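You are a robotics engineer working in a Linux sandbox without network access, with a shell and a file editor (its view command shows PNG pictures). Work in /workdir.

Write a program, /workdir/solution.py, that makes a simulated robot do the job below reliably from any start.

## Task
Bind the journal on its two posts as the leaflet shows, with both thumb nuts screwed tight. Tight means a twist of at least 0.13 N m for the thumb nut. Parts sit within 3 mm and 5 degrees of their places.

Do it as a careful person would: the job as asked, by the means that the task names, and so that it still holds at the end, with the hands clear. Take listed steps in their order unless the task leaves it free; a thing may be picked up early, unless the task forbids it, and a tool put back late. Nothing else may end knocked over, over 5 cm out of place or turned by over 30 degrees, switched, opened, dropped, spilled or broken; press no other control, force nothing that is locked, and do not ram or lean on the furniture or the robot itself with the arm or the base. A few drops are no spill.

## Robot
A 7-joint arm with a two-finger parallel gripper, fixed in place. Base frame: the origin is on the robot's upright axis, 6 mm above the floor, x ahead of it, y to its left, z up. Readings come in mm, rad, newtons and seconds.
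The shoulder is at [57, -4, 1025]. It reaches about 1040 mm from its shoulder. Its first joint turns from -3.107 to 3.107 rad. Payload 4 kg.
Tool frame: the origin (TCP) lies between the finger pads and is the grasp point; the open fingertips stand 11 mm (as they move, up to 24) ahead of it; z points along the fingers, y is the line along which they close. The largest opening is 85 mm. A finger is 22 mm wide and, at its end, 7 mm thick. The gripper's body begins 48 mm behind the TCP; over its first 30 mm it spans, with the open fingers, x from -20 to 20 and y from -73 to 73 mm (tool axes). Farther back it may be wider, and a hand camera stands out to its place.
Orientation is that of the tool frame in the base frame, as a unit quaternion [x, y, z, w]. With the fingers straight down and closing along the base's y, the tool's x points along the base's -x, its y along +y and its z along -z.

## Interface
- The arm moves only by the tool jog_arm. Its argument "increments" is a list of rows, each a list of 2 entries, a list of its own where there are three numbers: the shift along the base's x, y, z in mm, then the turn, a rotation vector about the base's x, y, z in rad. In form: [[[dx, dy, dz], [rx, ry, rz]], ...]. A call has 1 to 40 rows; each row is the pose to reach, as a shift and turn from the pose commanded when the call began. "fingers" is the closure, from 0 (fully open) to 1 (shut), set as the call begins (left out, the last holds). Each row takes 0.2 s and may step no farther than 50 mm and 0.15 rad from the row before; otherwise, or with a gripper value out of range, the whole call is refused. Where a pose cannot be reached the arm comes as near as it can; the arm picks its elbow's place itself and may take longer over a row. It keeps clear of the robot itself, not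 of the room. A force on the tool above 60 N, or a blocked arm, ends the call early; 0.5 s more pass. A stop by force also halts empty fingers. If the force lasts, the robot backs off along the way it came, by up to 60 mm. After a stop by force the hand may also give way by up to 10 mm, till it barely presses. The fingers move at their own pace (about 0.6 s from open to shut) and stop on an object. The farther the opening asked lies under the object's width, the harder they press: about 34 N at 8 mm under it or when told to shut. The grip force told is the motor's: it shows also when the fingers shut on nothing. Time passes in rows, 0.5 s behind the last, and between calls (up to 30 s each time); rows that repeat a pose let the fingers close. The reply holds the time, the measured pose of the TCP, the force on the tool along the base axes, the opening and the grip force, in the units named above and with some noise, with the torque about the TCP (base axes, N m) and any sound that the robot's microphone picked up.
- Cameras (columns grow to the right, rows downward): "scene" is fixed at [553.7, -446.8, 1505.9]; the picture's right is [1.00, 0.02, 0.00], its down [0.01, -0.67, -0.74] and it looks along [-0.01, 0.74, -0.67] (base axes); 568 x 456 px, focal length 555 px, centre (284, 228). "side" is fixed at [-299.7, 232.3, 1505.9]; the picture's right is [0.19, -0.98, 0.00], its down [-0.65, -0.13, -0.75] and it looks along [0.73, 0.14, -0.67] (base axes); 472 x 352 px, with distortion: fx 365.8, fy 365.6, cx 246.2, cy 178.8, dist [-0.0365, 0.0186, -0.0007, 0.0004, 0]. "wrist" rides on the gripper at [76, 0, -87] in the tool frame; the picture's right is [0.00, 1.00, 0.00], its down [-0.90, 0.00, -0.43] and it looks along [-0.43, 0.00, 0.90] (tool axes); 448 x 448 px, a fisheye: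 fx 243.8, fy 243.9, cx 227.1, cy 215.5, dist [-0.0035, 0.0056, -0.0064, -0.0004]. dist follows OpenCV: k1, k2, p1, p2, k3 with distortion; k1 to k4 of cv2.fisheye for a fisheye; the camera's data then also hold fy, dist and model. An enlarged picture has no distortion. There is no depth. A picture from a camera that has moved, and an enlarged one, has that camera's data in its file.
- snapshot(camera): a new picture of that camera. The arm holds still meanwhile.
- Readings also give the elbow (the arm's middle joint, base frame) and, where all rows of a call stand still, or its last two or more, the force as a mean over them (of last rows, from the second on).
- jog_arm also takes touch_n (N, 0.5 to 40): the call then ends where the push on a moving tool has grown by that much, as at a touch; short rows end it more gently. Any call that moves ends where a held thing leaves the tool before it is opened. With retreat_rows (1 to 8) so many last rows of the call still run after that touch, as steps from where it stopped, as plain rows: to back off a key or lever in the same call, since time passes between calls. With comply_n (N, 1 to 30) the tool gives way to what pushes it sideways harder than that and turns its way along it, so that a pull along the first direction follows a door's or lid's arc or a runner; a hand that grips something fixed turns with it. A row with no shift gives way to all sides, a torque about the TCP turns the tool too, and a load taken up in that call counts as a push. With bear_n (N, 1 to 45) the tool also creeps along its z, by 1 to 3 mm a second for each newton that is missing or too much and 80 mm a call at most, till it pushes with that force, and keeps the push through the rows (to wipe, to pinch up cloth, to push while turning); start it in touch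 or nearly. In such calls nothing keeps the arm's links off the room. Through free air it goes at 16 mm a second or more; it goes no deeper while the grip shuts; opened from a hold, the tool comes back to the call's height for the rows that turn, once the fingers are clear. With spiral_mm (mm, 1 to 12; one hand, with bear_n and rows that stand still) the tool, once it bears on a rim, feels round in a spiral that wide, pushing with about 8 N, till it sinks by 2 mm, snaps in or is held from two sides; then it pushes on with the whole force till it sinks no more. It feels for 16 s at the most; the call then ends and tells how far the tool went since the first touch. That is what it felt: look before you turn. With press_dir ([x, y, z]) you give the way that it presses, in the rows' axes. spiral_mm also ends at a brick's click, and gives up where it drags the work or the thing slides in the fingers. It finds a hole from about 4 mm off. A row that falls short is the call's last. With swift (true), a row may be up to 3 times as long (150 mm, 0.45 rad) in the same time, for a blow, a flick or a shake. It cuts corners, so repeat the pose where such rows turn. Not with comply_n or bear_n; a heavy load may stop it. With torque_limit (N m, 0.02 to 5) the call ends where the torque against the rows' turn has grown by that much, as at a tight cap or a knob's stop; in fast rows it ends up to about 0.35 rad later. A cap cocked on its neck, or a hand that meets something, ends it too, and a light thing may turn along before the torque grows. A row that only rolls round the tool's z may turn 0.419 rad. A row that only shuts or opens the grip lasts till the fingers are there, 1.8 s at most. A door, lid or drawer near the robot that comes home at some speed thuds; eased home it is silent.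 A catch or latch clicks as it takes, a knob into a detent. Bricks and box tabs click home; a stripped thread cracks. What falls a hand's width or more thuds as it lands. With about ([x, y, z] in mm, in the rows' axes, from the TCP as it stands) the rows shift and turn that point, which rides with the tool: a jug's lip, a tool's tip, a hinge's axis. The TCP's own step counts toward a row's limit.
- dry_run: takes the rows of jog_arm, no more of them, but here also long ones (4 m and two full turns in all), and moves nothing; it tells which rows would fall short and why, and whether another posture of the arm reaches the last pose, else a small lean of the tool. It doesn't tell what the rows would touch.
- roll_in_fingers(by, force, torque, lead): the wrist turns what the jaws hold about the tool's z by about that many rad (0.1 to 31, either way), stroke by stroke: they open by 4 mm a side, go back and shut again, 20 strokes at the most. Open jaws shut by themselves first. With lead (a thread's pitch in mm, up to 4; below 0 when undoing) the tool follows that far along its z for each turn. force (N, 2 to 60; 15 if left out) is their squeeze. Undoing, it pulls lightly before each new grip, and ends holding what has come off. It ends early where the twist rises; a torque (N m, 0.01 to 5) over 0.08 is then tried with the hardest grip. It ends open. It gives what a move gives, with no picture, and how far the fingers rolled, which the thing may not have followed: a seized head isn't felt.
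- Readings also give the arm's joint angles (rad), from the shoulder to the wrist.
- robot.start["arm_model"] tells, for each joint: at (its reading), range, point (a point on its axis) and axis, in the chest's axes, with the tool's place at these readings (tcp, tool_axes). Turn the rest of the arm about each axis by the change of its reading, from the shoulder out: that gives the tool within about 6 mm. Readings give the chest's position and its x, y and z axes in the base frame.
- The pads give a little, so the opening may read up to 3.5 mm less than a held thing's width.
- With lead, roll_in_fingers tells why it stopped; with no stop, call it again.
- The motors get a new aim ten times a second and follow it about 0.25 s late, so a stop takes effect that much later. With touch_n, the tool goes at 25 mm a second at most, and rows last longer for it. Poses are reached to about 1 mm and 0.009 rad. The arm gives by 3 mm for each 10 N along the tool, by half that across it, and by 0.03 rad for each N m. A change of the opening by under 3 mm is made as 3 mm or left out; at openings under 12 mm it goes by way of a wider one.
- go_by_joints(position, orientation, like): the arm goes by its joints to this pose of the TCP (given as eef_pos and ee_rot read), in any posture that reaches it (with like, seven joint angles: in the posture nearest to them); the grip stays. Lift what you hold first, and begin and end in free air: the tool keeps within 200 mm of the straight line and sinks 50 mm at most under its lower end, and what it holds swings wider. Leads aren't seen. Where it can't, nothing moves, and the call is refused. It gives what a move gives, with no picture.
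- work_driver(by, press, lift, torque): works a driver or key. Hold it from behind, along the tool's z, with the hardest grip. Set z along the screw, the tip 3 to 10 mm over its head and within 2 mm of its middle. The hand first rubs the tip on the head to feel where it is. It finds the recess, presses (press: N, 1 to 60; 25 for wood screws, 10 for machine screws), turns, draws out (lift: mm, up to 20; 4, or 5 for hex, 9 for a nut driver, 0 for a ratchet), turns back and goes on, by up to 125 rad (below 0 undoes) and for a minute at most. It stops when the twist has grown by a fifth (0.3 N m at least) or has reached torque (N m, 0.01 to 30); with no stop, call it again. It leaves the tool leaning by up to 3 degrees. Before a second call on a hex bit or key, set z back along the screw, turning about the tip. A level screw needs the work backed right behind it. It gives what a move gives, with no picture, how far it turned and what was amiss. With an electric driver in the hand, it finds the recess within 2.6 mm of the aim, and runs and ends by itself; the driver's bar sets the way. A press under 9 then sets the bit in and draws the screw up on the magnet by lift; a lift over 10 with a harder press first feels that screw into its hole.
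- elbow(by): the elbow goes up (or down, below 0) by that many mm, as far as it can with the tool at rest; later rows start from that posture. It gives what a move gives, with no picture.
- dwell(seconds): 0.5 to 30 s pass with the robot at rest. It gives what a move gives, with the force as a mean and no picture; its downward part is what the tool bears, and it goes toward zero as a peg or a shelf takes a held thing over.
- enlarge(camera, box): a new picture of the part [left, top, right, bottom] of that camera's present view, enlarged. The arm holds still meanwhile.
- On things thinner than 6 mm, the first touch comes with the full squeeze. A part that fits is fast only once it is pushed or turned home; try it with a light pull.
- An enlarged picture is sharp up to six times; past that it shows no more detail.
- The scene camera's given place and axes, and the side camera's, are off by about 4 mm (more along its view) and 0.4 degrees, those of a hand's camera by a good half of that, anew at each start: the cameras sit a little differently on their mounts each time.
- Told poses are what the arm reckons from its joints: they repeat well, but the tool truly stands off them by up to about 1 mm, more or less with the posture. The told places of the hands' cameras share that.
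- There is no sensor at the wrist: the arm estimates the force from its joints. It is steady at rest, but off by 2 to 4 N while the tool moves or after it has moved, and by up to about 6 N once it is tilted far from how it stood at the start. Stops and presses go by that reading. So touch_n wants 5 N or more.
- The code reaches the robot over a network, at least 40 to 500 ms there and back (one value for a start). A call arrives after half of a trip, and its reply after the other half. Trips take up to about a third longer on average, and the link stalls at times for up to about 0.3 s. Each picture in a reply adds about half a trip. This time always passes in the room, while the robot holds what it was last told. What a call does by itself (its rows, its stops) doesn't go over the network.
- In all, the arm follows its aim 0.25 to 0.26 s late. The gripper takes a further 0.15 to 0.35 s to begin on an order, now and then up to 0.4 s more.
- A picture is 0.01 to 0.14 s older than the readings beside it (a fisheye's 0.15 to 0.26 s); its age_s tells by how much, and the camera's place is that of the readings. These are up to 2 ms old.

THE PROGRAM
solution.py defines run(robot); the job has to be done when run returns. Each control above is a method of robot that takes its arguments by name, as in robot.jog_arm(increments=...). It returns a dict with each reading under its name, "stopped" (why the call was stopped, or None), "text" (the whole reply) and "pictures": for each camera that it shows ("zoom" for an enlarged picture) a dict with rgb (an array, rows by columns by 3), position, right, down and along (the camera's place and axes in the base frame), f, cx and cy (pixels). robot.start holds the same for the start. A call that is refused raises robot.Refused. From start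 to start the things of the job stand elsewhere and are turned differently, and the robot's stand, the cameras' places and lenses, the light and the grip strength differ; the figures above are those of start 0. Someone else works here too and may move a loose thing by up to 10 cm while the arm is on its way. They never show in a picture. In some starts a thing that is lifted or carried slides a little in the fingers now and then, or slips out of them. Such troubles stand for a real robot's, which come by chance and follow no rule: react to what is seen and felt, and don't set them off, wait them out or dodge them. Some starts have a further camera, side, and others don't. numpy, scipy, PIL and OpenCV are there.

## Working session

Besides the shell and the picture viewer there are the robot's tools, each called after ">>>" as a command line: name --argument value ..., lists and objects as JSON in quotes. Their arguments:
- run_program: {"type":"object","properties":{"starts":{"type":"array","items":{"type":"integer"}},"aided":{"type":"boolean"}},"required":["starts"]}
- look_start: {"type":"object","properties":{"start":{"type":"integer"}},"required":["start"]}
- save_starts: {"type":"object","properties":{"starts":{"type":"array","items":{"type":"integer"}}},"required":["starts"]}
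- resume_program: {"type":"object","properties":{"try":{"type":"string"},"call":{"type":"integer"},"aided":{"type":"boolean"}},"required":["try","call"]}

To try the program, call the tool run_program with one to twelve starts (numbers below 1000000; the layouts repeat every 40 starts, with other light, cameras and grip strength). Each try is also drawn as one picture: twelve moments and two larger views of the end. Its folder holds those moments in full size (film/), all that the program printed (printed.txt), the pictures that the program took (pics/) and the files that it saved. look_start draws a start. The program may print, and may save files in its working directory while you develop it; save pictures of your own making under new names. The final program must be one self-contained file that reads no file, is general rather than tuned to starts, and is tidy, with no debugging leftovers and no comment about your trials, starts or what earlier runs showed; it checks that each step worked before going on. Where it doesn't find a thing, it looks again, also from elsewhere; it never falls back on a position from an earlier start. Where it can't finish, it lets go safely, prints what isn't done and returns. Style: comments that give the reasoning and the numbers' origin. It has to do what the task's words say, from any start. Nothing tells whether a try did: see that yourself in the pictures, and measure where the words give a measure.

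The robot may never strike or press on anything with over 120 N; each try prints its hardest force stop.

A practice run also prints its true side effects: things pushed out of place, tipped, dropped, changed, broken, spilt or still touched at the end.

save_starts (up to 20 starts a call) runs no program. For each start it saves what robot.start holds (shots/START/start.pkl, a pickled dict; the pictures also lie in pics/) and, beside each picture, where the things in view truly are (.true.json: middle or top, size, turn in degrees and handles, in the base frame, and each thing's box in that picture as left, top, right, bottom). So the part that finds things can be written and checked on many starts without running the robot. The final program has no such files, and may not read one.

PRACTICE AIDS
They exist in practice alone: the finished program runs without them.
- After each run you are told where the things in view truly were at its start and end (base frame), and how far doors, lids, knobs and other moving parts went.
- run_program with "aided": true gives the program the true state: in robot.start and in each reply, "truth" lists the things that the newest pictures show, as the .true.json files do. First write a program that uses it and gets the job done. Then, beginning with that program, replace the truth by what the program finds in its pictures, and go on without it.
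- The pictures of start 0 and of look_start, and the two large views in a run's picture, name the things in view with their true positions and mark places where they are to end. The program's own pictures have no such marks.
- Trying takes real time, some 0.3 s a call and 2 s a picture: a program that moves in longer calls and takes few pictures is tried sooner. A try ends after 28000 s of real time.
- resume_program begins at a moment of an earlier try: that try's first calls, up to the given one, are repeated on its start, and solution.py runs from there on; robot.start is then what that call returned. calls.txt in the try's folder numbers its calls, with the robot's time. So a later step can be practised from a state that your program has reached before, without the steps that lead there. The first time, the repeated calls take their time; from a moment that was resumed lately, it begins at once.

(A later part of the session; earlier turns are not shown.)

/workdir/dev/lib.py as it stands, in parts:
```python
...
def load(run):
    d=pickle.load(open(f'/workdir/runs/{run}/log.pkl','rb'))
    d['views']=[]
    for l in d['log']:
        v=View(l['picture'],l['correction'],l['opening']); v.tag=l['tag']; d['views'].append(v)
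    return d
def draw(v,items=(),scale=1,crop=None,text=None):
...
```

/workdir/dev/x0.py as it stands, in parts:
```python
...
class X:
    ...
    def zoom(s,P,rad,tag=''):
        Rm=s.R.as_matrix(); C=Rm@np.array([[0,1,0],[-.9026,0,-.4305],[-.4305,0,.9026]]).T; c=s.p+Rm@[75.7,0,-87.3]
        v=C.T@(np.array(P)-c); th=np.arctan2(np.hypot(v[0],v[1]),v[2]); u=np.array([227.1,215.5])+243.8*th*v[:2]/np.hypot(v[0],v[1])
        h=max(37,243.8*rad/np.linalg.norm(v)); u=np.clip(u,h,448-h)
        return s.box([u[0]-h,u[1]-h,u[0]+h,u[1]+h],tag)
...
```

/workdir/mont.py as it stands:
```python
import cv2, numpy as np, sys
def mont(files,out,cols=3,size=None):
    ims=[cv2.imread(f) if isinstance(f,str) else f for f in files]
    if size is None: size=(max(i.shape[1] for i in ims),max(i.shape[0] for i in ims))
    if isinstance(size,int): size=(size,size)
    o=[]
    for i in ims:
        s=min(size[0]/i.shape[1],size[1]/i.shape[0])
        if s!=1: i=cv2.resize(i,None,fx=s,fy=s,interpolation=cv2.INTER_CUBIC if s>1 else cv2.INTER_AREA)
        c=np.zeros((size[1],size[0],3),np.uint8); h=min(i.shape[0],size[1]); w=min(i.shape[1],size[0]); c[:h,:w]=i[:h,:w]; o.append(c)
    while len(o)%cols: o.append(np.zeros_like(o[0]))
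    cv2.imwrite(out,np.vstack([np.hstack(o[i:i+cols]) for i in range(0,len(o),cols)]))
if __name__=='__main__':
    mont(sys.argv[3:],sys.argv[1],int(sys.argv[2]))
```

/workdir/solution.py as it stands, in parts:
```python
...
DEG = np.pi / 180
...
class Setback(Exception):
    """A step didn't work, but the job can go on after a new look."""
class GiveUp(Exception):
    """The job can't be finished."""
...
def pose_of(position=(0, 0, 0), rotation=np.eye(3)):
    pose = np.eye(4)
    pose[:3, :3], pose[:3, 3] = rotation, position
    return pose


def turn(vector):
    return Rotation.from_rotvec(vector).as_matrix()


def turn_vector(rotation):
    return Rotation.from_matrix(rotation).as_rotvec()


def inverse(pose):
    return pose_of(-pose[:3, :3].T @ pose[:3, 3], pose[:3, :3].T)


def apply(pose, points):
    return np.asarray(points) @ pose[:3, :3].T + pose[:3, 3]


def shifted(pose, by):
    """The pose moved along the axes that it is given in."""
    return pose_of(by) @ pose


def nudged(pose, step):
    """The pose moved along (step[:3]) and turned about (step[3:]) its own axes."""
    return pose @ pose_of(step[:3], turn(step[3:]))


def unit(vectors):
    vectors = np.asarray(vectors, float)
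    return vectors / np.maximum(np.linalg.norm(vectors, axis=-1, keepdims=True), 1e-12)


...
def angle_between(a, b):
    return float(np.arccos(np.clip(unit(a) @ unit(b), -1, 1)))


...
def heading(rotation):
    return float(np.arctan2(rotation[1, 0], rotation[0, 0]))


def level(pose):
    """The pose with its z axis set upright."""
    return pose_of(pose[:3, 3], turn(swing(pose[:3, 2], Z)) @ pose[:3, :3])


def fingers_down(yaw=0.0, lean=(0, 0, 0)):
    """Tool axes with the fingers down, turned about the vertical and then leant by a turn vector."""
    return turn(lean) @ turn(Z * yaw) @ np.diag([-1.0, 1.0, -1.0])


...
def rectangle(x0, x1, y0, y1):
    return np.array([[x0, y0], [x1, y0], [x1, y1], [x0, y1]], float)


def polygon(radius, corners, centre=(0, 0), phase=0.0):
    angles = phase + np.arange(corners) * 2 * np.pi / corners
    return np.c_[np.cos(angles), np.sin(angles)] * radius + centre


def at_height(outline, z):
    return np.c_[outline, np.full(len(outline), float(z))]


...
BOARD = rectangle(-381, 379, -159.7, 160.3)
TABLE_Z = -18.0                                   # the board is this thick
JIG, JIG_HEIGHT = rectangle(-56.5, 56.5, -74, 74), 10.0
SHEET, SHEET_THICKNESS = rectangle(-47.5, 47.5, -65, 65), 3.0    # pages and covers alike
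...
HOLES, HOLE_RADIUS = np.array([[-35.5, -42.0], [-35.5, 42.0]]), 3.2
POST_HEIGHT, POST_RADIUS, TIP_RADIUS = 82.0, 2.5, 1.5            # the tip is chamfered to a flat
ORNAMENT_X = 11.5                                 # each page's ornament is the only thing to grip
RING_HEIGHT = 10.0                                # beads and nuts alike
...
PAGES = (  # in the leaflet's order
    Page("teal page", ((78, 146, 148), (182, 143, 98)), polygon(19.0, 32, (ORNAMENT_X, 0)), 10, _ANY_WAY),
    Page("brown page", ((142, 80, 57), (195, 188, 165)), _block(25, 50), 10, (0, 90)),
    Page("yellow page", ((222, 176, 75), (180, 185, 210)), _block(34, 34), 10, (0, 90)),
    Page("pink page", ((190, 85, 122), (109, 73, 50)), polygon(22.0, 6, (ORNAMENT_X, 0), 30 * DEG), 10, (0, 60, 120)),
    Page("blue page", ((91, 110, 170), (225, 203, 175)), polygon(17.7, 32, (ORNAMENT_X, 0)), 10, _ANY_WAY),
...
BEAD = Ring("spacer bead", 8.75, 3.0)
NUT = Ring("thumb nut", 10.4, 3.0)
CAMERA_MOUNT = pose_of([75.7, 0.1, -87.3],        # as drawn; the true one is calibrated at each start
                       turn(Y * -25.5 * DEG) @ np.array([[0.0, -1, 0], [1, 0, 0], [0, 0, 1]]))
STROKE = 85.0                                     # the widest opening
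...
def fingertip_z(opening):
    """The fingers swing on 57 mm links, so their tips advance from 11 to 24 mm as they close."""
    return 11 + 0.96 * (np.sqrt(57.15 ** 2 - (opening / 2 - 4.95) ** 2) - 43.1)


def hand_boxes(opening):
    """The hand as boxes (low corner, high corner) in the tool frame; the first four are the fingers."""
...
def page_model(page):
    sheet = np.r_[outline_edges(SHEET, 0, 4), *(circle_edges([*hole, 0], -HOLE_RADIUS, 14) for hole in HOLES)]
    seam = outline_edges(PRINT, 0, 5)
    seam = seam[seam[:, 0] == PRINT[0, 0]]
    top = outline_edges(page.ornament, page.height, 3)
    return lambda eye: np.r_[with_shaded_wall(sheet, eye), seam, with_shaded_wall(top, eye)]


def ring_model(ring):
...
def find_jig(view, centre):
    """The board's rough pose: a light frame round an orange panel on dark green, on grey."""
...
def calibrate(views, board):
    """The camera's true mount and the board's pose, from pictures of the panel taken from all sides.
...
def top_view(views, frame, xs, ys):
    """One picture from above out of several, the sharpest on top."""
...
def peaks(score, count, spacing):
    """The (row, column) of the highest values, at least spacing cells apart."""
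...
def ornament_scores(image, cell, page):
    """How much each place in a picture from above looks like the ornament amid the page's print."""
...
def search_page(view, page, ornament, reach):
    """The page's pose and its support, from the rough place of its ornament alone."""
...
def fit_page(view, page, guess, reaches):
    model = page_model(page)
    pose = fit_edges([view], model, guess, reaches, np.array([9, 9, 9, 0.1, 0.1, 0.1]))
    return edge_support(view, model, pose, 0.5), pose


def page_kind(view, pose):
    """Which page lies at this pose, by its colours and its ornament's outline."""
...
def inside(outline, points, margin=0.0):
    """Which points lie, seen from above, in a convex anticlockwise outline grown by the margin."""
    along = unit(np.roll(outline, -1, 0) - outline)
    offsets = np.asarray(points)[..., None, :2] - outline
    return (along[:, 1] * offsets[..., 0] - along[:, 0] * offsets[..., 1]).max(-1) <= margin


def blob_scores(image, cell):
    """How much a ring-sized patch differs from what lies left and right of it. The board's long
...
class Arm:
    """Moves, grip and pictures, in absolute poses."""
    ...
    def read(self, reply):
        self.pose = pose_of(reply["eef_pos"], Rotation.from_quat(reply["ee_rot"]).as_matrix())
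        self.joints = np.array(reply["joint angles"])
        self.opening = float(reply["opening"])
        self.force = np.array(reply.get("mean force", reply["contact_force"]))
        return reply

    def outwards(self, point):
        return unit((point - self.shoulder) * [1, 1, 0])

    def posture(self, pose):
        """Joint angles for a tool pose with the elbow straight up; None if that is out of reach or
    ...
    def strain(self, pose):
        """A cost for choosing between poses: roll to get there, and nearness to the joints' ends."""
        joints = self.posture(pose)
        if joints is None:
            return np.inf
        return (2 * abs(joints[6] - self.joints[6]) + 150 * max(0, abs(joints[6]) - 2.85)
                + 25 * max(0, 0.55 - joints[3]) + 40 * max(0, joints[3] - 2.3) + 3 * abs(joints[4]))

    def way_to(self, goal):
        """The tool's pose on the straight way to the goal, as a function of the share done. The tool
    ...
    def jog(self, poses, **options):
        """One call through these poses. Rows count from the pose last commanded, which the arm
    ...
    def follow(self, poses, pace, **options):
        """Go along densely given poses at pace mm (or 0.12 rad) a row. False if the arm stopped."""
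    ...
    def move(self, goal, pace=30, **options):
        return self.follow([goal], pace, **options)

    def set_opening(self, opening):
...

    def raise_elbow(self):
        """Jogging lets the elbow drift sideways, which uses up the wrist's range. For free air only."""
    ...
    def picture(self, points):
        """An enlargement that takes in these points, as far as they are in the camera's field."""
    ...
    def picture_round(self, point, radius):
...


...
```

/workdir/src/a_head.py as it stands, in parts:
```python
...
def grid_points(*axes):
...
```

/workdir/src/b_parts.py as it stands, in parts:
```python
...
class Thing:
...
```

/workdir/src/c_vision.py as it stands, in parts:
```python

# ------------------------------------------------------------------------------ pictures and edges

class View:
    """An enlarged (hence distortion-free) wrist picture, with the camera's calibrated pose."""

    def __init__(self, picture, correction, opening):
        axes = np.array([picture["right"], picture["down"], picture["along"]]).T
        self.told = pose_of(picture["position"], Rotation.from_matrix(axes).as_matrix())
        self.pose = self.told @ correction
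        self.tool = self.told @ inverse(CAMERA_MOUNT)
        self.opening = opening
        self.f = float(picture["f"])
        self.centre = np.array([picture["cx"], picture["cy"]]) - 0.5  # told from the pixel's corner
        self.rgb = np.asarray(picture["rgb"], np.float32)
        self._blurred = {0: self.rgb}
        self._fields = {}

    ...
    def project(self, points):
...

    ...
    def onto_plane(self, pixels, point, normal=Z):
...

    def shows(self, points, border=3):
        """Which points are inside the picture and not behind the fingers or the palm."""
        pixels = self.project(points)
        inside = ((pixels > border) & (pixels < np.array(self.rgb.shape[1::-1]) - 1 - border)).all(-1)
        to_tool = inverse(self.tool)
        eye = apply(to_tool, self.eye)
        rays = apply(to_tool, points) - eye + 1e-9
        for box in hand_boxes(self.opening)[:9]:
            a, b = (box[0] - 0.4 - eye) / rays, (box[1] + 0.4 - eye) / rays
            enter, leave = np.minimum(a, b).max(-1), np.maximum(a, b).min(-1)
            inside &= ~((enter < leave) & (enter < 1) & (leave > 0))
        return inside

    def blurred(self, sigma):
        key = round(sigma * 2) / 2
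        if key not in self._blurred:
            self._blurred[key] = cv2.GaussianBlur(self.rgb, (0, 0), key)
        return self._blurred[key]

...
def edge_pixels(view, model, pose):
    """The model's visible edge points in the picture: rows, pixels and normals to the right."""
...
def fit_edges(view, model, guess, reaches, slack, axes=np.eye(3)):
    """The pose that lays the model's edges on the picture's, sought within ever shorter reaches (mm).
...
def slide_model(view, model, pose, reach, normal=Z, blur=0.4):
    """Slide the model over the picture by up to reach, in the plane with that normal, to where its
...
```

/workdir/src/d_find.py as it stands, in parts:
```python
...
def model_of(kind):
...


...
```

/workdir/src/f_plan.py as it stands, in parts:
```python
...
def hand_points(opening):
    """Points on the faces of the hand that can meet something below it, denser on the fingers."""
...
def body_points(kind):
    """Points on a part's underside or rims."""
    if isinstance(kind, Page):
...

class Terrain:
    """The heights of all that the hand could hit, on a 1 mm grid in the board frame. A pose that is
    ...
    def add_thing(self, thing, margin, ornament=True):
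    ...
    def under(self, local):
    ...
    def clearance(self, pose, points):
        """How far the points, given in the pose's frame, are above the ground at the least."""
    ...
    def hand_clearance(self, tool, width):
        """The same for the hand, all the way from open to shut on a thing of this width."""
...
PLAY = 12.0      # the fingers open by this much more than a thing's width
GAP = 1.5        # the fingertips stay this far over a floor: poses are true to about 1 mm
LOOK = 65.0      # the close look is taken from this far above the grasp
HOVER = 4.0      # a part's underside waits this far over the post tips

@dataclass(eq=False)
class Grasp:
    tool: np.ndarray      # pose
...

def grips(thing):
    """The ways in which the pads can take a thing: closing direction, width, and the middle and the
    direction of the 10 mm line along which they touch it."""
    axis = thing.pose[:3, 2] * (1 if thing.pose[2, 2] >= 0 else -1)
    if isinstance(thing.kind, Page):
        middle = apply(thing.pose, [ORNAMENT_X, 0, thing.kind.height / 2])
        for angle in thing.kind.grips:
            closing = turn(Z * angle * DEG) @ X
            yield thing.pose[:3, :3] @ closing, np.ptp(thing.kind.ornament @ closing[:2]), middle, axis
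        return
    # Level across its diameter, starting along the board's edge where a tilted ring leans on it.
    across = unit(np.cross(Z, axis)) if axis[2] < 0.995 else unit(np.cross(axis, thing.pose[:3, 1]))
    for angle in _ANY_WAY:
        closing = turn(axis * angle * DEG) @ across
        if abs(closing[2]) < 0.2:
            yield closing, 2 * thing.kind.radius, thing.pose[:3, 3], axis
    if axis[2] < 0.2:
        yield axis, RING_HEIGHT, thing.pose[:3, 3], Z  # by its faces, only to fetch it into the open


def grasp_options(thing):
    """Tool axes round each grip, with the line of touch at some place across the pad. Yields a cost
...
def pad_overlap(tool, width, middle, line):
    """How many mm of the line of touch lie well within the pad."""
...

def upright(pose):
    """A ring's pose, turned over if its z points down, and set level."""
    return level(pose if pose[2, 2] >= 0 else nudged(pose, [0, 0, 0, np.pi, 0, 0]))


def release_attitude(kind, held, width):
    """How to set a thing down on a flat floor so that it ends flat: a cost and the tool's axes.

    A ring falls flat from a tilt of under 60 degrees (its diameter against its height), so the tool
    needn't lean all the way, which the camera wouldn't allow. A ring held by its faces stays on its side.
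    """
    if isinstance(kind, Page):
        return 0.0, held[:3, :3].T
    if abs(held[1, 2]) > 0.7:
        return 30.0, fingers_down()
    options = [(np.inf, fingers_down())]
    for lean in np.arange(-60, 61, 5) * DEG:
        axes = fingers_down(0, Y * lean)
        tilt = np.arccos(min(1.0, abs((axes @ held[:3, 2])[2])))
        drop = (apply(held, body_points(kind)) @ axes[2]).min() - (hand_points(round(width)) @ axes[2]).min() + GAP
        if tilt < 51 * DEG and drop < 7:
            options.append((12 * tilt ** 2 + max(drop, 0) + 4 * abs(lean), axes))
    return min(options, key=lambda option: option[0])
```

```bash
cd /workdir && python3 - <<'EOF'
from dev.lib import *
for s in (0,1,5,9,13,17):
    d=pickle.load(open(f'shots/{s}/start.pkl','rb')); p=d['pictures']['wrist']
    T=pose_of(d['eef_pos'],Rotation.from_quat(d['ee_rot']).as_matrix()); C=pose_of(p['position'],np.array([p['right'],p['down'],p['along']]).T)
    e=inverse(CAMERA_MOUNT)@inverse(T)@C; print(s,e[:3,3],turn_vector(e[:3,:3])*1000,p['f'],p['cx'],p['cy'],p['rgb'].shape)
EOF
python3 - <<'EOF'
s=open('/workdir/src/c_vision.py').read()
a=s.index("        inside = ((pixels > border)"); b=s.index("    def blurred")
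s=s[:a]+'''        framed = ((pixels > border) & (pixels < np.array(self.rgb.shape[1::-1]) - 1 - border)).all(-1)
        to_tool = inverse(self.tool)
        return framed & past_hand(apply(to_tool, points), self.opening, apply(to_tool, self.eye))

'''+s[b:]
s=s.replace('''class View:''','''def past_hand(points, opening, eye=CAMERA_MOUNT[:3, 3]):
    """Which points, given in the tool frame, the fingers and the palm don't hide from the camera."""
    rays = points - eye + 1e-9
    seen = np.ones(rays.shape[:-1], bool)
    for low, high in hand_boxes(opening)[:9]:
        a, b = (low - 0.4 - eye) / rays, (high + 0.4 - eye) / rays
        enter, leave = np.minimum(a, b).max(-1), np.maximum(a, b).min(-1)
        seen &= ~((enter < leave) & (enter < 1) & (leave > 0))
    return seen


class View:''')
open('/workdir/src/c_vision.py','w').write(s)
EOF
cat > src/g_job.py <<'EOF'
# ----------------------------------------------------------------------------------------- the job

STEPS = [step for page in PAGES for step in
         [(page, None)] + [(NUT if page is PAGES[-1] else BEAD, post) for post in (0, 1)]]
TOUCH = 8.0           # N; the force estimate wanders by up to 4 N while the tool moves
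TIGHT = 0.2           # N m; half as much again as asked, for the error of the estimate
PITCH = 0.8           # mm; that of an M5 thread, as the posts are 5 mm thick


@dataclass(eq=False)
class Load:
    """What the fingers hold."""
    kind: object
    width: float
    held: np.ndarray      # its pose in the tool frame

    @property
    def points(self):
        return apply(self.held, body_points(self.kind))

    @property
    def underside(self):
        return SHEET_THICKNESS if isinstance(self.kind, Page) else RING_HEIGHT / 2


class Job:
    def __init__(self, robot):
        self.arm = Arm(robot)
        self.board = None   # pose
        self.loose = []     # things known to lie about
        self.bound = []     # things on the posts
        self.load = None

    # ------------------------------------------------------------------------------------ moving

    def terrain(self, margin, posts=(5, 5)):
        return Terrain(self.board, self.loose + self.bound, margin, posts)

    def go(self, goal, pace=20, **options):
        """A straight move that has to arrive."""
        if not self.arm.move(goal, pace, **options):
            raise Setback(f"a move ended early ({self.arm.stopped or 'out of reach'})")

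    def rise(self, by):
        self.go(shifted(self.arm.aim, Z * by))

    def travel(self, goal):
        """Go anywhere, no higher than needed, so that a part that slips doesn't fall far."""
        arm = self.arm
        way = arm.way_to(goal)
        poses = [way(share) for share in np.linspace(0, 1, 100)]
        lifts = np.zeros(len(poses))
        if self.board is not None:
            terrain = self.terrain(8, posts=(12, 12))
            np.maximum(terrain.heights, 15, out=terrain.heights)  # a loose thing may have been moved
            points = hand_points(round(arm.opening))
            points = np.r_[points, self.load.points] if self.load else points
            lifts = np.array([10 - terrain.clearance(pose, points) for pose in poses]).clip(0)
            # The arm cuts corners, so it rises 20 mm early and on a slope.
            swept = np.array([apply(pose, [[0, 0, 0], [90, 0, 0]]) for pose in poses])
            gone = np.r_[0, np.linalg.norm(np.diff(swept, axis=0), axis=2).max(1).cumsum()]
            lifts = (lifts - 0.7 * (np.abs(gone - gone[:, None]) - 20).clip(0)).max(1)
        path = [shifted(pose, Z * lift) for pose, lift in zip(poses, lifts)]
        if lifts[0] > 6:
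            self.go(path[0], 30)
        if not arm.follow(path + [goal] * int(lifts[-1] <= 6), 35):
            raise Setback(f"a move ended early ({arm.stopped or 'out of reach'})")
        if lifts[-1] > 6:
            self.go(goal)

    def look_from(self, eye, target):
        """Bring the camera to the eye, or as near as the arm reaches, with its axis on the target."""
        out = self.arm.outwards(target) if self.board is None else self.board[:3, 1]
        for pull in range(0, 400, 20):
            place = eye - self.arm.outwards(eye) * pull
            along = unit(target - place)
            down = unit(along * (along @ out) - out)
            tool = pose_of(place, np.array([np.cross(down, along), down, along]).T) @ inverse(CAMERA_MOUNT)
            if self.arm.strain(tool) < 15:
                self.travel(tool)
                self.arm.raise_elbow()
                return
        raise Setback("the camera can't be brought there")

    # ----------------------------------------------------------------------------------- finding

    def find_board(self):
        """Find the jig from above, and calibrate the wrist camera on it."""
        arm = self.arm
        # The room's camera looks at the work; a table is about 750 mm high.
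        scene = arm.robot.start["pictures"]["scene"]
        work = scene["position"] + scene["along"] * (755 - scene["position"][2]) / scene["along"][2]
        arm.set_opening(STROKE)
        for swivel in (0, 0.45, -0.45, 0.9, -0.9):
            out = turn(Z * swivel) @ arm.outwards(work)
            centre = np.array([*(arm.shoulder + out * 500)[:2], work[2]])
            self.board = None
            try:
                self.look_from(centre + Z * 470, centre - out * 150)
                score, board = find_jig(arm.picture_round(centre, 420), centre)
                if score > 0.5 and self.calibrate_on(board):
                    return
            except Setback as setback:
                print(f"Looking for the jig: {setback}.")
        raise GiveUp("the jig wasn't found")

    def calibrate_on(self, board):
        arm = self.arm
        views = [arm.picture_round(board[:3, 3], 120)]
        board = slide_model(views[0], jig_model, board, 12, blur=1.5)[1]
        self.board = fit_edges(views[0], jig_model, board, (6, 4, 2, 1), (9, 9, 20, 1e-4, 1e-4, 0.2))
        if edge_support(views[0], jig_model, self.board) < 0.45:
            return False
        # Rolls show the camera's place across the tool, leans its place along it.
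        out = arm.outwards(self.board[:3, 3])
        for roll, outward, sideways in ((0, 0, 0), (1.5, 0.1, 0.38), (1.5, 0.1, -0.38),
                                        (0, 0.4, 0), (-1.5, 0.1, -0.38), (-1.5, 0.1, 0.38)):
            axes = fingers_down(np.arctan2(out[1], out[0]) + np.pi + roll, np.cross(out, Z) * outward + out * sideways)
            self.travel(pose_of(apply(self.board, [5, 0, 0]) - axes @ [30, 0, 150], axes))
            views.append(arm.picture(apply(self.board, at_height(JIG * 1.12, 0))))
        arm.correction, self.board, misfit = calibrate(views, self.board)
        return misfit < 0.8

    def survey(self, thorough=False):
        """Map the loose things anew. From over the board's front edge the camera also sees what lies
        on the table before it; a thorough survey looks from behind too, and on top of the pages."""
        self.loose = []
        here = apply(inverse(self.board), self.arm.pose[:3, 3])
        first = 200 if here[0] > 0 else -200
        lookouts = [(first, -135, -125), (-first, -135, -125)]
        lookouts += [(-first, 110, -70), (first, 110, -70)] * thorough
        for x, y, aim in lookouts:
            self.look_from(apply(self.board, [x, y, 420]), apply(self.board, [x, aim, 0]))
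            tiles = [self.arm.picture(apply(self.board, at_height(rectangle(-150, 150, -120, 120) + middle, 0)))
                     for middle in itertools.product((x - 140, x + 140), (-100, 115))]
            xs, ys = np.arange(x - 285, x + 285, 1.5), np.arange(-215, 230, 1.5)
            self.find_pages(tiles, xs[::2], ys[::2], thorough)
            self.find_rings(tiles, xs, ys, thorough)

    def find_pages(self, tiles, xs, ys, thorough):
        frame = shifted(self.board, Z * 13)  # the height of an ornament on the board
        image, covered = top_view(tiles, frame, xs, ys)
        clues = [(score, page, apply(frame, [xs[column], ys[row], 0])) for page in PAGES
                 for score, row, column in peaks(ornament_scores(image, xs[1] - xs[0], page) * covered,
                                                 0.12 if thorough else 0.25, 2, 14)]
        for _, page, ornament in sorted(clues, key=lambda clue: -clue[0]):
            known = [thing for thing in self.loose + self.bound if isinstance(thing.kind, Page)]
            if any(thing.kind is page or (thing in self.loose and np.linalg.norm(
                    apply(inverse(thing.pose), ornament)[:2]) < 40) for thing in known):
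                continue
            view = self.arm.picture_round(ornament, 105)
            support, pose = search_page(view, page, ornament, 10, (15, 32) if thorough else (15,))
            if support > 0.55 and page_kind(view, pose) is page:
                self.loose.append(Thing(page, pose))

    def floors(self, point):
        """The heights in the board frame of what a ring near this point could be lying on."""
        local = apply(inverse(self.board), point)
        if inside(JIG, local, -6):
            pages = [thing for thing in self.bound if isinstance(thing.kind, Page)]
            top = SHEET_THICKNESS + (SHEET_THICKNESS + RING_HEIGHT) * len(pages) - RING_HEIGHT * bool(pages)
            return [top, top + RING_HEIGHT]
        heights = [0.0] * int(inside(BOARD, local, 12)) + [TABLE_Z] * int(not inside(BOARD, local, -12))
        for thing in self.loose:
            if isinstance(thing.kind, Page) and inside(SHEET, apply(inverse(thing.pose), point), 3):
                heights.append(thing.pose[2, 3] - self.board[2, 3])
        return heights

    def find_rings(self, tiles, xs, ys, thorough):
        frame = shifted(self.board, Z * 5)
        image, covered = top_view(tiles, frame, xs, ys)
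        grid = np.dstack(np.meshgrid(xs, ys))
        free = covered & (grid[..., 1] > TABLE_FRONT + 4) & (grid[..., 1] < LEAFLET[0, 1] - 12)
        for thing in self.loose + self.bound[::3] + [Thing(None, shifted(self.board, Z * JIG_HEIGHT))]:
            if not isinstance(thing.kind, Ring) and not thorough:
                corners = apply(thing.pose, at_height(SHEET if thing.kind else JIG, 0))
                outline = apply(inverse(frame), tiles[0].onto_plane(tiles[0].project(corners), frame[:3, 3]))
                free &= ~inside(outline[:, :2], grid, 3)
        zooms = []
        cell = xs[1] - xs[0]
        for _, row, column in peaks(blob_scores(image, cell) * free, 0.25, 50 if thorough else 22, 16 / cell):
            point = apply(frame, [xs[column], ys[row], 0])
            around = point + at_height(polygon(22, 8), 0)
            view = next((zoom for zoom in zooms if zoom.shows(around).all()), None)
            if view is None:
                view = self.arm.picture(around)
                zooms.append(view)
            ring = search_ring(view, point, self.board, self.floors(point), 7)
            if ring and ring.evidence > 14:
                self.note_ring(ring)

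    def note_ring(self, ring):
        """Add a ring to the map, unless it is known better or is one on a post."""
        if np.linalg.norm(apply(inverse(self.board), ring.pose[:3, 3])[:2] - HOLES, axis=1).min() < 9:
            return
        twins = [thing for thing in self.loose if isinstance(thing.kind, Ring)
                 and np.linalg.norm((thing.pose - ring.pose)[:2, 3]) < 13]
        if all(ring.evidence > twin.evidence for twin in twins):
            self.loose = [thing for thing in self.loose if thing not in twins] + [ring]

    def choose(self, kind):
        """The handiest loose thing of a kind; if none is known, look again, then look harder."""
        for thorough in (False, True, None):
            things = [thing for thing in self.loose if thing.kind is kind]
            if things:
                return min(things, key=lambda thing: np.linalg.norm((thing.pose - self.board)[:2, 3])
                           + 500 * (abs(thing.pose[2, 2]) < 0.95) + 40 * max(0, 25 - thing.evidence))
            if thorough is not None:
                self.survey(thorough)
        raise GiveUp(f"no {kind.name} was found")

    def look_closely(self, thing):
        """Measure a thing anew from just above it. Returns the board's pose as it shows beside the
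        thing, since its edge matters for a ring on the table; None if the thing isn't there."""
        point, board = thing.pose[:3, 3], self.board
        if isinstance(thing.kind, Page):
            view = self.arm.picture(apply(thing.pose, at_height(SHEET * 1.25, 0)))
            guess = slide_model(view, page_model(thing.kind), thing.pose, 10, thing.pose[:3, 2], 1.5)[1]
            support, pose = fit_page(view, thing.kind, guess)
            if support < 0.6:
                support, pose = search_page(view, thing.kind, apply(thing.pose, [ORNAMENT_X, 0, 10]), 20)
            if support < 0.55 or page_kind(view, pose) is not thing.kind:
                return None
            thing.pose = pose
            return board
        for reach in (7, 22):
            view = self.arm.picture_round(point, reach + 19)
            if not inside(BOARD, apply(inverse(board), point), -20):
                board = fit_edges(view, board_model, self.board, (3, 1.5, 0.8), (2, 2, 0.01, 1e-5, 1e-5, 1e-5))
            found = search_ring(view, point, board, self.floors(point), reach)
            if found and found.evidence > 20:
                thing.kind, thing.pose, thing.evidence = found.kind, found.pose, found.evidence
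                return board
        return None

    # ---------------------------------------------------------------------------------- planning

    def seat(self, kind, post):
        """Where the next thing of this kind belongs."""
        pages = sum(isinstance(thing.kind, Page) for thing in self.bound)
        layers = SHEET_THICKNESS + pages * (SHEET_THICKNESS + RING_HEIGHT)  # up to the top of the rings
        if isinstance(kind, Page):
            return shifted(self.board, Z * (layers + SHEET_THICKNESS))
        return self.board @ pose_of([*HOLES[post], layers - RING_HEIGHT / 2])

    def posts_terrain(self, post):
        """A ring's own post passes between the fingers."""
        return self.terrain(1.5, [1.5 if index == post else 5 for index in (0, 1)])

    def plan_threading(self, load, post, terrain, since):
        """A cost, and the pose in which the load is let go on the posts; infinite if it can't be."""
        skew = angle_between(load.held[:3, 2], -Z)
        off_axis = np.hypot(*load.held[:2, 3])
        if skew > 32 * DEG or (load.kind is NUT and (skew > 4 * DEG or off_axis > 1.8)):
            return np.inf, None  # a nut is turned by rolling the tool, so it has to be held coaxially
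        seat = self.seat(load.kind, post)
        to_tip = POST_HEIGHT - (seat[2, 3] - self.board[2, 3])
        is_page = isinstance(load.kind, Page)
        options = []
        for yaw in [0] if is_page else np.arange(0, 360, 15) * DEG:
            part = nudged(seat, [0, 0, 0, 0, 0, yaw])
            tool = part @ inverse(load.held)
            options.append((self.arm.strain(shifted(tool, Z * (to_tip + 20)), since), part, tool))
        best = np.inf, None
        for cost, part, tool in sorted(options, key=lambda option: option[0]):
            if cost >= best[0] or self.arm.posture(tool) is None:
                continue
            # The palm keeps the lowest beads off their seats; they slide down the rest by themselves.
            short = max(0.0, 1 - terrain.hand_clearance(tool, load.width))
            if short > (max(to_tip - 20, 1) if load.kind is BEAD else 1):
                continue
            if is_page:
                cost += 3 * (~past_hand(apply(load.held, at_height(HOLES, 0)), load.width)).sum()
            best = min(best, (cost + 0.3 * short, shifted(part, Z * short)), key=lambda option: option[0])
        return best

    def plan_grasp(self, thing, post, board):
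        """The best grasp, and whether the thing can go on the posts in it without being set down."""
        others = [other for other in self.loose + self.bound if other is not thing]
        terrain, at_posts = Terrain(board, others, 2.5), self.posts_terrain(post)
        if isinstance(thing.kind, Page):
            terrain.add_thing(thing, 0, ornament=False)
        best = np.inf, None, None, False
        for cost, axes, offset, width, middle, line in sorted(grasp_options(thing), key=lambda option: option[0]):
            if cost >= best[0]:
                break
            tool = pose_of(middle - axes @ [offset, 0, fingertip_z(width) - 6], axes)
            cost += self.arm.strain(shifted(tool, Z * LOOK))
            if cost >= best[0] or self.arm.posture(tool) is None:
                continue
            tool = shifted(tool, Z * max(0.0, GAP - terrain.hand_clearance(tool, width)))
            overlap = pad_overlap(tool, width, middle, line)
            cost += 2 * max(0.0, 7 - overlap)
            if overlap < 3.5 or cost >= best[0]:
                continue
            load = Load(thing.kind, width, facing_hand(thing.kind, inverse(tool) @ thing.pose))
            threading = self.plan_threading(load, post, at_posts, tool)[0]
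            detour = 20 + release_attitude(load.kind, load.held, width)[0] if threading > 20 else np.inf
            if cost + min(threading, detour) < best[0]:
                best = cost + min(threading, detour), tool, load, threading < detour
        if best[1] is None:
            raise Setback(f"there is no way to grip the {thing.kind.name}")
        return best[1:]

    def plan_spot(self, avoid):
        """A tool pose that sets the load down on a free part of the board, within easy reach."""
        load, arm = self.load, self.arm
        is_page = isinstance(load.kind, Page)
        attitude = release_attitude(load.kind, load.held, load.width)[1]
        terrain, roomy = self.terrain(3), self.terrain(6 if is_page else 22)
        spots = at_height(grid_points(np.arange(-345, 346, 15), np.arange(-135, 136, 15)), 0)
        spots = spots[(roomy.under(spots) <= 0) & (is_page | inside(BOARD, spots, -45))]
        places = apply(self.board, spots)
        costs = (0.01 * np.linalg.norm((places - arm.pose[:3, 3])[:, :2], axis=1)
                 + 0.03 * np.abs(np.linalg.norm((places - arm.shoulder)[:, :2], axis=1) - 500))
        for place in avoid:
            costs[np.linalg.norm((places - place)[:, :2], axis=1) < 60] = np.inf
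        best = np.inf, None
        for index, yaw in itertools.product(np.argsort(costs), np.arange(0, 360, 15) * DEG):
            if costs[index] + 1 >= best[0]:
                break
            axes = turn(Z * yaw) @ attitude
            tool = pose_of(places[index] - axes @ load.held[:3, 3], axes)
            points = apply(terrain.to_board @ tool, load.points)
            if is_page and roomy.under(points).max() > 0:
                continue
            lift = max(0.5 - points[:, 2].min(), GAP - (apply(tool, hand_points(round(load.width)))
                                                       - self.board[:3, 3])[:, 2].min())
            tool = shifted(tool, Z * lift)
            cost = costs[index] + arm.strain(tool)
            if is_page:  # it is to be taken up again with the camera on the side of the holes
                cost += arm.strain(pose_of(tool[:3, 3], fingers_down(heading(axes @ load.held[:3, :3]))), tool)
            if cost < best[0] and terrain.hand_clearance(tool, load.width) > 0.5:
                best = cost, tool
        if best[1] is None:
            raise GiveUp(f"there is no room to set the {load.kind.name} down")
        return best[1]

    # ---------------------------------------------------------------------------------- handling

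    def pick(self, thing, post):
        """Take a thing up. Returns whether it can go straight on the posts; None if it isn't there,
        or is of the other kind."""
        arm, kind = self.arm, thing.kind
        tool, load, direct = self.plan_grasp(thing, post, self.board)
        for _ in range(3):
            looked_from = shifted(tool, Z * LOOK)
            if abs(arm.opening - load.width - PLAY) > 3:
                arm.set_opening(load.width + PLAY)
            self.travel(looked_from)
            board = self.look_closely(thing)
            if board is None:
                self.loose.remove(thing)
                if isinstance(kind, Page) or thing.evidence > 25:
                    raise Setback(f"the {kind.name} is no longer where it was")
            if board is None or thing.kind is not kind:
                return None
            tool, load, direct = self.plan_grasp(thing, post, board)
            step = inverse(looked_from) @ shifted(tool, Z * LOOK)
            if np.linalg.norm(step[:3, 3]) < 15 and np.linalg.norm(turn_vector(step[:3, :3])) < 0.3:
                break
        if abs(arm.opening - load.width - PLAY) > 3:
            arm.set_opening(load.width + PLAY)
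        self.travel(shifted(tool, Z * 40))
        if not arm.move(tool, 8, touch_n=TOUCH) and np.linalg.norm((arm.pose - tool)[:3, 3]) > 2.5:
            raise Setback(f"the hand met something on its way down to the {kind.name}")
        arm.set_opening(0)
        self.loose.remove(thing)
        self.load = load
        load.held = facing_hand(kind, inverse(arm.pose) @ thing.pose)
        self.check_grip()
        self.rise(30)
        self.check_grip()
        return direct

    def holding(self):
        return self.load is not None and self.arm.opening > self.load.width - 6

    def check_grip(self):
        """The opening may read up to 3.5 mm less than the width held."""
        if not self.holding() or self.arm.opening > self.load.width + 2.5:
            raise Setback(f"the {self.load.kind.name} isn't in the fingers as planned")

    def measure_load(self):
        """See how the load sits in the fingers: it can slide along the pads and swivel between them."""
        self.check_grip()
        load, tool = self.load, self.arm.pose
        is_page, model = isinstance(load.kind, Page), model_of(load.kind)
        view = self.arm.picture(apply(tool @ load.held, body_points(load.kind) * (1.15 if is_page else 1.9)))
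        pivot = pose_of([0, 0, fingertip_z(load.width) - 4])
        best = 0.0, None
        for swivel in np.array([0, 10, -10, 22, -22, 36, -36]) * DEG:
            guess = tool @ nudged(pivot, [0, 0, 0, 0, swivel, 0]) @ inverse(pivot) @ load.held
            guess = slide_model(view, model, guess, 7, tool[:3, 2], 1.0 if is_page else 0.5)[1]
            pose = fit_edges(view, model, guess, (4, 2, 1, 0.7) if is_page else (2, 1, 0.6, 0.4),
                             (4, 1, 2, 0.04, 0.2, 0.05), tool[:3, :3])
            best = max(best, (edge_support(view, model, pose, 0.35), pose), key=lambda fit: fit[0])
            if best[0] > 0.75:
                break
        if best[0] < 0.45:
            raise Setback(f"the {load.kind.name} can't be made out in the fingers")
        load.held = facing_hand(load.kind, inverse(tool) @ best[1])

    def let_go(self):
        self.arm.set_opening(self.load.width + PLAY)
        self.load = None

    def set_down(self):
        """Put the load on a free spot, from where it can be gripped square."""
        arm, load, avoid = self.arm, self.load, []
        for _ in range(3):
            tool = self.plan_spot(avoid)
            self.travel(shifted(tool, Z * 30))
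            if arm.move(tool, 8, touch_n=TOUCH) or arm.pose[2, 3] < tool[2, 3] + 3 or not self.holding():
                break
            avoid.append(tool[:3, 3])
            self.rise(30)
        pose = arm.pose @ load.held
        self.let_go()
        self.rise(40)
        if isinstance(load.kind, Ring) and abs(pose[2, 2]) > 0.5:
            pose = pose_of([*pose[:2, 3], self.board[2, 3] + RING_HEIGHT / 2], self.board[:3, :3])
        self.loose.append(Thing(load.kind, pose, evidence=50))

    def find_tip(self, post):
        """Where a post's tip is in the arm's present reckoning; None if it isn't seen."""
        guess = self.board @ pose_of([*HOLES[post], POST_HEIGHT])
        view = self.arm.picture_round(guess[:3, 3], 10)
        pose = slide_model(view, tip_model, guess, 3.5, blur=0.2)[1]
        pose = fit_edges(view, tip_model, pose, (0.6, 0.4, 0.3), (1, 1, 0.05, 1e-4, 1e-4, 1e-4))
        return pose[:3, 3] if edge_support(view, tip_model, pose, 0.2) > 0.4 else None

    def aim_at_posts(self, post):
        """Carry the load over the posts. Returns the pose for it just above the tips, and how far
        below that it is to be let go.

        The tips are measured with the tool already turned as it will be and the camera almost plumb
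        over them, so that the errors of the arm's reckoning and of the camera's mount drop out.
        """
        arm, load = self.arm, self.load
        part = self.plan_threading(load, post, self.posts_terrain(post), arm.aim)[1]
        if part is None:
            raise Setback(f"the {load.kind.name} can't be threaded in this grip")
        depth = self.board[2, 3] + POST_HEIGHT + HOVER + load.underside - part[2, 3]
        hover = shifted(part, Z * depth)
        tool = hover @ inverse(load.held)
        if post is None:
            aside = 40 * self.board[:3, 0]
        else:
            aside = (hover[:3, 3] - (tool @ CAMERA_MOUNT)[:3, 3]) * [1, 1, 0]
            aside = unit(aside) * np.clip(np.linalg.norm(aside) - 10, 30, 66)
        self.travel(shifted(tool, aside + Z * 7))
        self.check_grip()
        posts = (0, 1) if post is None else (post,)
        tips = [(self.find_tip(index), apply(self.board, [*HOLES[index], 0])) for index in posts]
        offsets = [(tip - nominal) * [1, 1, 0] for tip, nominal in tips if tip is not None]
        if not offsets:
            raise Setback("the posts' tips aren't to be seen")
        hover = shifted(hover, np.mean(offsets, axis=0))
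        if len(offsets) == 2:
            twist = (offsets[0] - offsets[1]) @ self.board[:3, 0] / np.ptp(HOLES[:, 1])
            middle = pose_of([HOLES[0, 0], 0, 0])
            hover = hover @ nudged(middle, [0, 0, 0, 0, 0, twist]) @ inverse(middle)
        return hover, depth

    def hole_offsets(self, pose):
        """From where the load's holes would be in this pose to where they are."""
        holes = at_height(HOLES, 0) if isinstance(self.load.kind, Page) else np.zeros((1, 3))
        return apply(self.arm.pose @ self.load.held, holes) - apply(pose, holes)

    def line_up(self, hover):
        """Bring the load's holes over the tips; it is measured again after each move, as it may slide."""
        for _ in range(5):
            self.measure_load()
            part = self.arm.pose @ self.load.held
            if isinstance(self.load.kind, Ring):  # a ring's turn about its bore is free
                hover = pose_of(hover[:3, 3], level(part)[:3, :3])
            # The arm's rounding leaves up to 0.7 mm; the posts' chamfers take 1.5 mm.
            offsets = self.hole_offsets(hover)
            if (np.linalg.norm(offsets[:, :2], axis=1).max() < 0.8 and np.abs(offsets[:, 2]).max() < 1.5
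                    and angle_between(part[:3, 2], Z) < 2.5 * DEG):
                return
            self.go(hover @ inverse(self.load.held), 15)
        raise Setback(f"the {self.load.kind.name} can't be lined up with the posts")

    def thread(self, post):
        """Put the load on the posts and lower it to its seat."""
        arm, load = self.arm, self.load
        hover, depth = self.aim_at_posts(post)
        for _ in range(3):
            self.line_up(hover)
            if load.kind is NUT:
                return self.screw(post)
            above, part = arm.aim, arm.pose @ load.held
            # A missed post swivels the load in the fingers before much force is felt: so look, too.
            entered = arm.move(shifted(above, -Z * (HOVER + 7)), 3, touch_n=TOUCH)
            self.measure_load()
            if entered and self.hole_offsets(shifted(part, -Z * (HOVER + 7)))[:, 2].max() < 2.5:
                break
            self.go(above)
        else:
            raise Setback(f"the {load.kind.name} doesn't go on the posts")
        seated = shifted(above, -Z * (depth + part[2, 3] - hover[2, 3] - 0.5))
        if not arm.move(seated, 8, touch_n=TOUCH) and arm.pose[2, 3] > seated[2, 3] + 3:
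            raise Setback(f"the {load.kind.name} stopped on its way down the posts ({arm.stopped})")
        self.let_go()
        self.go(shifted(above, Z * 8), 25)

    def screw(self, post):
        raise GiveUp("nuts")

    def is_seated(self, kind, post):
        """Whether the picture from where the hand is shows a thing of this kind in its place."""
        seat, model = self.seat(kind, post), model_of(kind)
        is_page = isinstance(kind, Page)
        view = self.arm.picture(apply(seat, body_points(kind) * (1.2 if is_page else 2.2)))
        pose = slide_model(view, model, seat, 2.5, blur=0.6)[1]
        pose = fit_edges(view, model, pose, (2, 1, 0.7), (2, 2, 2, 0.03, 0.03, 0.03))
        return (edge_support(view, model, pose, 0.4) > 0.5 and np.linalg.norm((pose - seat)[:3, 3]) < 3
                and (not is_page or page_kind(view, pose) is kind))

    # --------------------------------------------------------------------------------- the steps

    def recover(self):
        """After a setback: empty the hand, get clear and map the things anew."""
        self.arm.jog([self.arm.aim] * 2)
        if self.holding():
            self.arm.move(shifted(self.arm.aim, Z * 25))
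            try:
                self.measure_load()
            except Setback:
                pass
            self.set_down()
        elif self.load:
            self.let_go()
        self.survey()

    def add(self, kind, post):
        """One step of the leaflet."""
        troubled = False
        for _ in range(12):
            try:
                if troubled:
                    self.recover()
                    troubled = False
                direct = self.pick(self.choose(kind), post)
                if direct:
                    self.thread(post)
                    if not self.is_seated(kind, post):
                        raise Setback(f"the {kind.name} isn't in its place")
                    self.bound.append(Thing(kind, self.seat(kind, post)))
                    return
                if direct is not None:
                    self.measure_load()
                    self.set_down()
            except Setback as setback:
                print(f"Step {len(self.bound) + 1}: {setback}.")
                troubled = True
        raise GiveUp(f"the {kind.name} couldn't be put on")


def run(robot):
    job = Job(robot)
    try:
        job.find_board()
        for kind, post in STEPS:
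            job.add(kind, post)
        print("The journal is bound and both nuts are tight.")
    except (GiveUp, Setback, robot.Refused) as reason:
        missing = ", ".join(kind.name for kind, _ in STEPS[len(job.bound):])
        print(f"Stopped, as {reason}. Not done: {missing}.")
EOF
python3 - <<'EOF'
s=open('/workdir/src/f_plan.py').read()
a=s.index("@dataclass(eq=False)\nclass Grasp"); b=s.index("def grips")
s=s[:a]+s[b:]
a=s.index("def upright"); b=s.index("def release_attitude")
s=s[:a]+'''def facing_hand(kind, held):
    """A pose in the tool frame, turned over for a ring whose z points away from the hand."""
    return nudged(held, [0, 0, 0, np.pi, 0, 0]) if isinstance(kind, Ring) and held[2, 2] > 0 else held


'''+s[b:]
open('/workdir/src/f_plan.py','w').write(s)
EOF
cat > dev/trace.py <<'EOF'


# ---- development only: trace of the steps, and every view
import pickle as _pk, time as _tm, traceback as _tb
np.set_printoptions(precision=2,suppress=True,linewidth=200)
LOG=[]; STACK=[]; JOB=[None]; TR=open('trace.txt','w')
def T(*a): print(*a,file=TR,flush=True)
_print=print
def print(*a,**k):
    _print(*a,**k)
    if 'file' not in k: T('!!',*a)
_vi=View.__init__
def _init(self,picture,correction,opening):
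    _vi(self,picture,correction,opening); self.n=len(LOG)
    p=dict(picture); p['rgb']=cv2.imencode('.jpg',p['rgb'][...,::-1],[1,97,cv2.IMWRITE_JPEG_SAMPLING_FACTOR,cv2.IMWRITE_JPEG_SAMPLING_FACTOR_444])[1]
    LOG.append(dict(picture=p,correction=correction.copy(),opening=opening,tag='/'.join(STACK[-2:]),step=len(JOB[0].bound),fits=[]))
View.__init__=_init
def _b(pose):
    B=JOB[0].board
    if B is None or pose is None: return pose
    p=inverse(B)@pose; return '%s y%.0f t%.1f'%(p[:3,3].round(1),heading(p)/DEG,min(angle_between(p[:3,2],Z),angle_between(p[:3,2],-Z))/DEG)
def _h(l): return '%s sk%.1f'%(l.held[:3,3].round(2),angle_between(l.held[:3,2],-Z)/DEG) if l else None
_es=edge_support
SUP=[0]
def edge_support(view,model,pose,tolerance=0.3):
    r=_es(view,model,pose,tolerance)
    if len(model(apply(inverse(pose),view.eye)))>45 or model is tip_model: SUP[0]=r
    if hasattr(view,'n'): LOG[view.n]['fits'].append((edge_pixels(view,model,pose)[1].astype(np.float32),r))
    return r
_sr=search_ring
def search_ring(view,*a):
    r=_sr(view,*a)
    if r and r.evidence>5: LOG[view.n]['fits'].append((edge_pixels(view,ring_model(r.kind),r.pose)[1].astype(np.float32),r.evidence))
    return r
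def _wrap(name,show=None):
    f=getattr(Job,name)
    def g(self,*a,**k):
        JOB[0]=self; STACK.append(name); t=_tm.process_time()
        try: r=f(self,*a,**k)
        finally: STACK.pop()
        if show: T('%s[c%d v%d %.1fs]'%(name,CALLS[0],len(LOG)-1,_tm.process_time()-t),show(self,r,*a,**k))
        return r
    setattr(Job,name,g)
def _things(s): return '; '.join('%s %s e%.0f'%(t.kind.name.split()[-1 if isinstance(t.kind,Ring) else 0],_b(t.pose),t.evidence) for t in s.loose)
for _n,_s in dict(
    find_board=lambda s,r:(s.board[:3,3],round(heading(s.board)/DEG,1),s.arm.correction[:3,3]),
    survey=lambda s,r,*a:'%d beads %d nuts: '%(sum(t.kind is BEAD for t in s.loose),sum(t.kind is NUT for t in s.loose))+_things(s),
    find_pages=None,find_rings=None,
    look_closely=lambda s,r,t:'%s %s e%.0f sup%.2f %s'%(t.kind.name,_b(t.pose),t.evidence,SUP[0],'' if r is not None else 'NOT THERE'),
    plan_grasp=lambda s,r,*a:'%s held %s direct %s'%(_b(r[0]),_h(r[1]),r[2]),
    pick=lambda s,r,*a:'open %.1f q%s'%(s.arm.opening,s.arm.joints[[2,3,6]]),
    measure_load=lambda s,r:'%s sup%.2f part %s F%s'%(_h(s.load),SUP[0],_b(s.arm.pose@s.load.held),s.arm.force.round(1)),
    find_tip=lambda s,r,p:'%s sup%.2f'%(None if r is None else apply(inverse(s.board),r),SUP[0]),
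    plan_spot=lambda s,r,*a:_b(r),
    set_down=lambda s,r:_b(s.loose[-1].pose),
    is_seated=lambda s,r,*a:'%s sup%.2f'%(r,SUP[0]),
    add=lambda s,r,k,p:'==== %d %s done'%(len(s.bound),k.name),
    ).items(): _wrap(_n,_s)
CALLS=[0]
class _Robot:
    def __init__(self,robot): self._r=robot; self.start=robot.start; self.Refused=robot.Refused
    def __getattr__(self,name):
        f=getattr(self._r,name)
        def g(**k):
            r=f(**k); CALLS[0]+=1
            if r.get('stopped') or name=='roll_in_fingers' or 'sound' in r['text']:
                keep=[l for l in r['text'].split('\n') if not l.startswith(('ee_rot','joint a','elbow','chest','eef_pos'))]
                T('  call',CALLS[0],name,{a:b for a,b in k.items() if a!='increments'},' | '.join(keep))
            return r
        return g
_run=run
def run(robot):
    try: _run(_Robot(robot))
    except Exception: T(_tb.format_exc()); _print(_tb.format_exc()[-600:])
    finally:
        j=JOB[0]
        _pk.dump(dict(log=LOG,B=j.board,correction=j.arm.correction),open('log.pkl','wb'))
EOF
cat > build.sh <<'EOF'
#!/bin/sh
# build.sh [extra dev files]: concatenate the sources into solution.py
cd /workdir && cat src/[a-z]_*.py "$@" > solution.py && python3 -m py_compile solution.py && wc -l solution.py
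EOF
chmod +x build.sh
python3 - <<'EOF'
s=open('/workdir/dev/lib.py').read()
s=s.replace("""        v=View(l['picture'],l['correction'],l['opening']); v.tag=l['tag']; d['views'].append(v)""","""        d['views'].append(None if l['picture']['rgb'].ndim<3 else getview(l))""")
s+='''
def getview(l):
    p=dict(l['picture'])
    if p['rgb'].ndim<3: p['rgb']=cv2.imdecode(p['rgb'],1)[...,::-1]
    v=View(p,l['correction'],l['opening']); v.tag=l['tag']; return v
def show(run,idx,out='/tmp/a.png',cols=5,size=300):
    d=load(run); ims=[]
    for i in idx:
        l=d['log'][i]; im=draw(getview(l),text='%d %s %s'%(i,l['tag'].split('/')[-1],' '.join('%.2f'%f[1] for f in l['fits'][:1])))
        fits=l['fits'] if 'ring' in l['tag'] else sorted([f for f in l['fits'] if len(f[0])>0.7*max(len(g[0]) for g in l['fits'])],key=lambda f:-f[1])[:1]
        for px,_ in fits:
            for p in px: cv2.circle(im,tuple(np.round(p*16).astype(int)),14,(0,255,0),-1,cv2.LINE_AA,4)
        ims.append(im)
    mont.mont(ims,out,cols,size)
if __name__=='__main__':
    show(sys.argv[1],[i for a in sys.argv[2].split(',') for i in (range(int(a.split('-')[0]),int(a.split('-')[-1])+1))],cols=int(sys.argv[3]) if len(sys.argv)>3 else 5,size=int(sys.argv[4]) if len(sys.argv)>4 else 300)
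'''
open('/workdir/dev/lib.py','w').write(s)
EOF
./build.sh dev/trace.py
```

```text
0 [ 0.4   0.13 -0.05] [ 0.11 -0.5   1.94] 243.8 227.1 215.5 (448, 448, 3)
1 [-0.03 -0.31 -0.04] [ 0.56  0.59 -1.95] 243.8 227.1 215.5 (448, 448, 3)
5 [-0.2  -0.18 -0.31] [1.71 0.   0.21] 243.8 227.1 215.5 (448, 448, 3)
9 [-0.1   0.18 -0.14] [-0.21  1.8   0.67] 243.8 227.1 215.5 (448, 448, 3)
13 [-0.2   0.14  0.34] [1.48 0.91 1.53] 243.8 227.1 215.5 (448, 448, 3)
17 [-0.1  0.   0. ] [-1.23 -0.09  0.61] 243.8 227.1 215.5 (448, 448, 3)
1594 solution.py
```

>>> run_program --starts '[2]'

```text
start 2: the program ran to its end; ended at 330 s after 197 calls; force stops 0; side effects: none; picture: runs/013_start2/film.png
truly, at the start (base frame, mm): teal journal page middle [745.0, 156.0, 762.0], turned 130.0 degrees; spacer bead middle [439.0, 124.0, 761.0], turned -59.0 degrees; spacer bead middle [645.0, 256.0, 761.0], turned 132.0 degrees; brown journal page middle [132.0, 523.0, 762.0], turned -50.0 degrees; spacer bead middle [378.0, 144.0, 761.0], turned 52.0 degrees; spacer bead middle [403.0, 210.0, 761.0], turned -174.0 degrees; yellow journal page middle [334.0, 529.0, 762.0], turned -46.0 degrees; spacer bead middle [466.0, 175.0, 761.0], turned 99.0 degrees; spacer bead middle [293.0, 293.0, 761.0], turned -7.0 degrees; pink journal page middle [598.0, 73.0, 762.0], turned 83.0 degrees; spacer bead middle [486.0, 296.0, 761.0], turned 132.0 degrees; spacer bead middle [441.0, 256.0, 761.0], turned -99.0 degrees; blue journal page middle [247.0, 626.0, 762.0], turned -47.0 degrees; spacer bead middle [545.0, 190.0, 761.0], turned 121.0 degrees; spacer bead middle [538.0, 343.0, 761.0], turned 132.0 degrees; front cover middle [194.0, 388.0, 762.0], turned 68.0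 degrees
truly, at the end (base frame, mm): teal journal page middle [625.0, 180.0, 762.0], turned 90.0 degrees; spacer bead middle [439.0, 124.0, 761.0], turned -59.0 degrees; spacer bead middle [645.0, 256.0, 761.0], turned 132.0 degrees; brown journal page middle [132.0, 523.0, 762.0], turned -50.0 degrees; spacer bead middle [379.0, 144.0, 761.0], turned 52.0 degrees; spacer bead middle [403.0, 210.0, 761.0], turned -174.0 degrees; yellow journal page middle [334.0, 529.0, 762.0], turned -46.0 degrees; spacer bead middle [466.0, 175.0, 761.0], turned 99.0 degrees; spacer bead middle [293.0, 293.0, 761.0], turned -7.0 degrees; pink journal page middle [598.0, 73.0, 762.0], turned 83.0 degrees; spacer bead middle [486.0, 296.0, 761.0], turned 132.0 degrees; spacer bead middle [441.0, 256.0, 761.0], turned -99.0 degrees; blue journal page middle [247.0, 626.0, 762.0], turned -47.0 degrees; spacer bead middle [545.0, 190.0, 761.0], turned 121.0 degrees; spacer bead middle [538.0, 343.0, 761.0], turned 132.0 degrees; front cover middle [194.0, 388.0, 762.0], turned 68.0 degrees
Stopped, as the teal page couldn't be put on. Not done: teal page, spacer bead, spacer bead, brown page, spacer bead, spacer bead, yellow page, spacer bead, spacer bead, pink page, spacer bead, spacer bead, blue page, spacer bead, spacer bead, front cover, thumb nut, thumb nut.
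```

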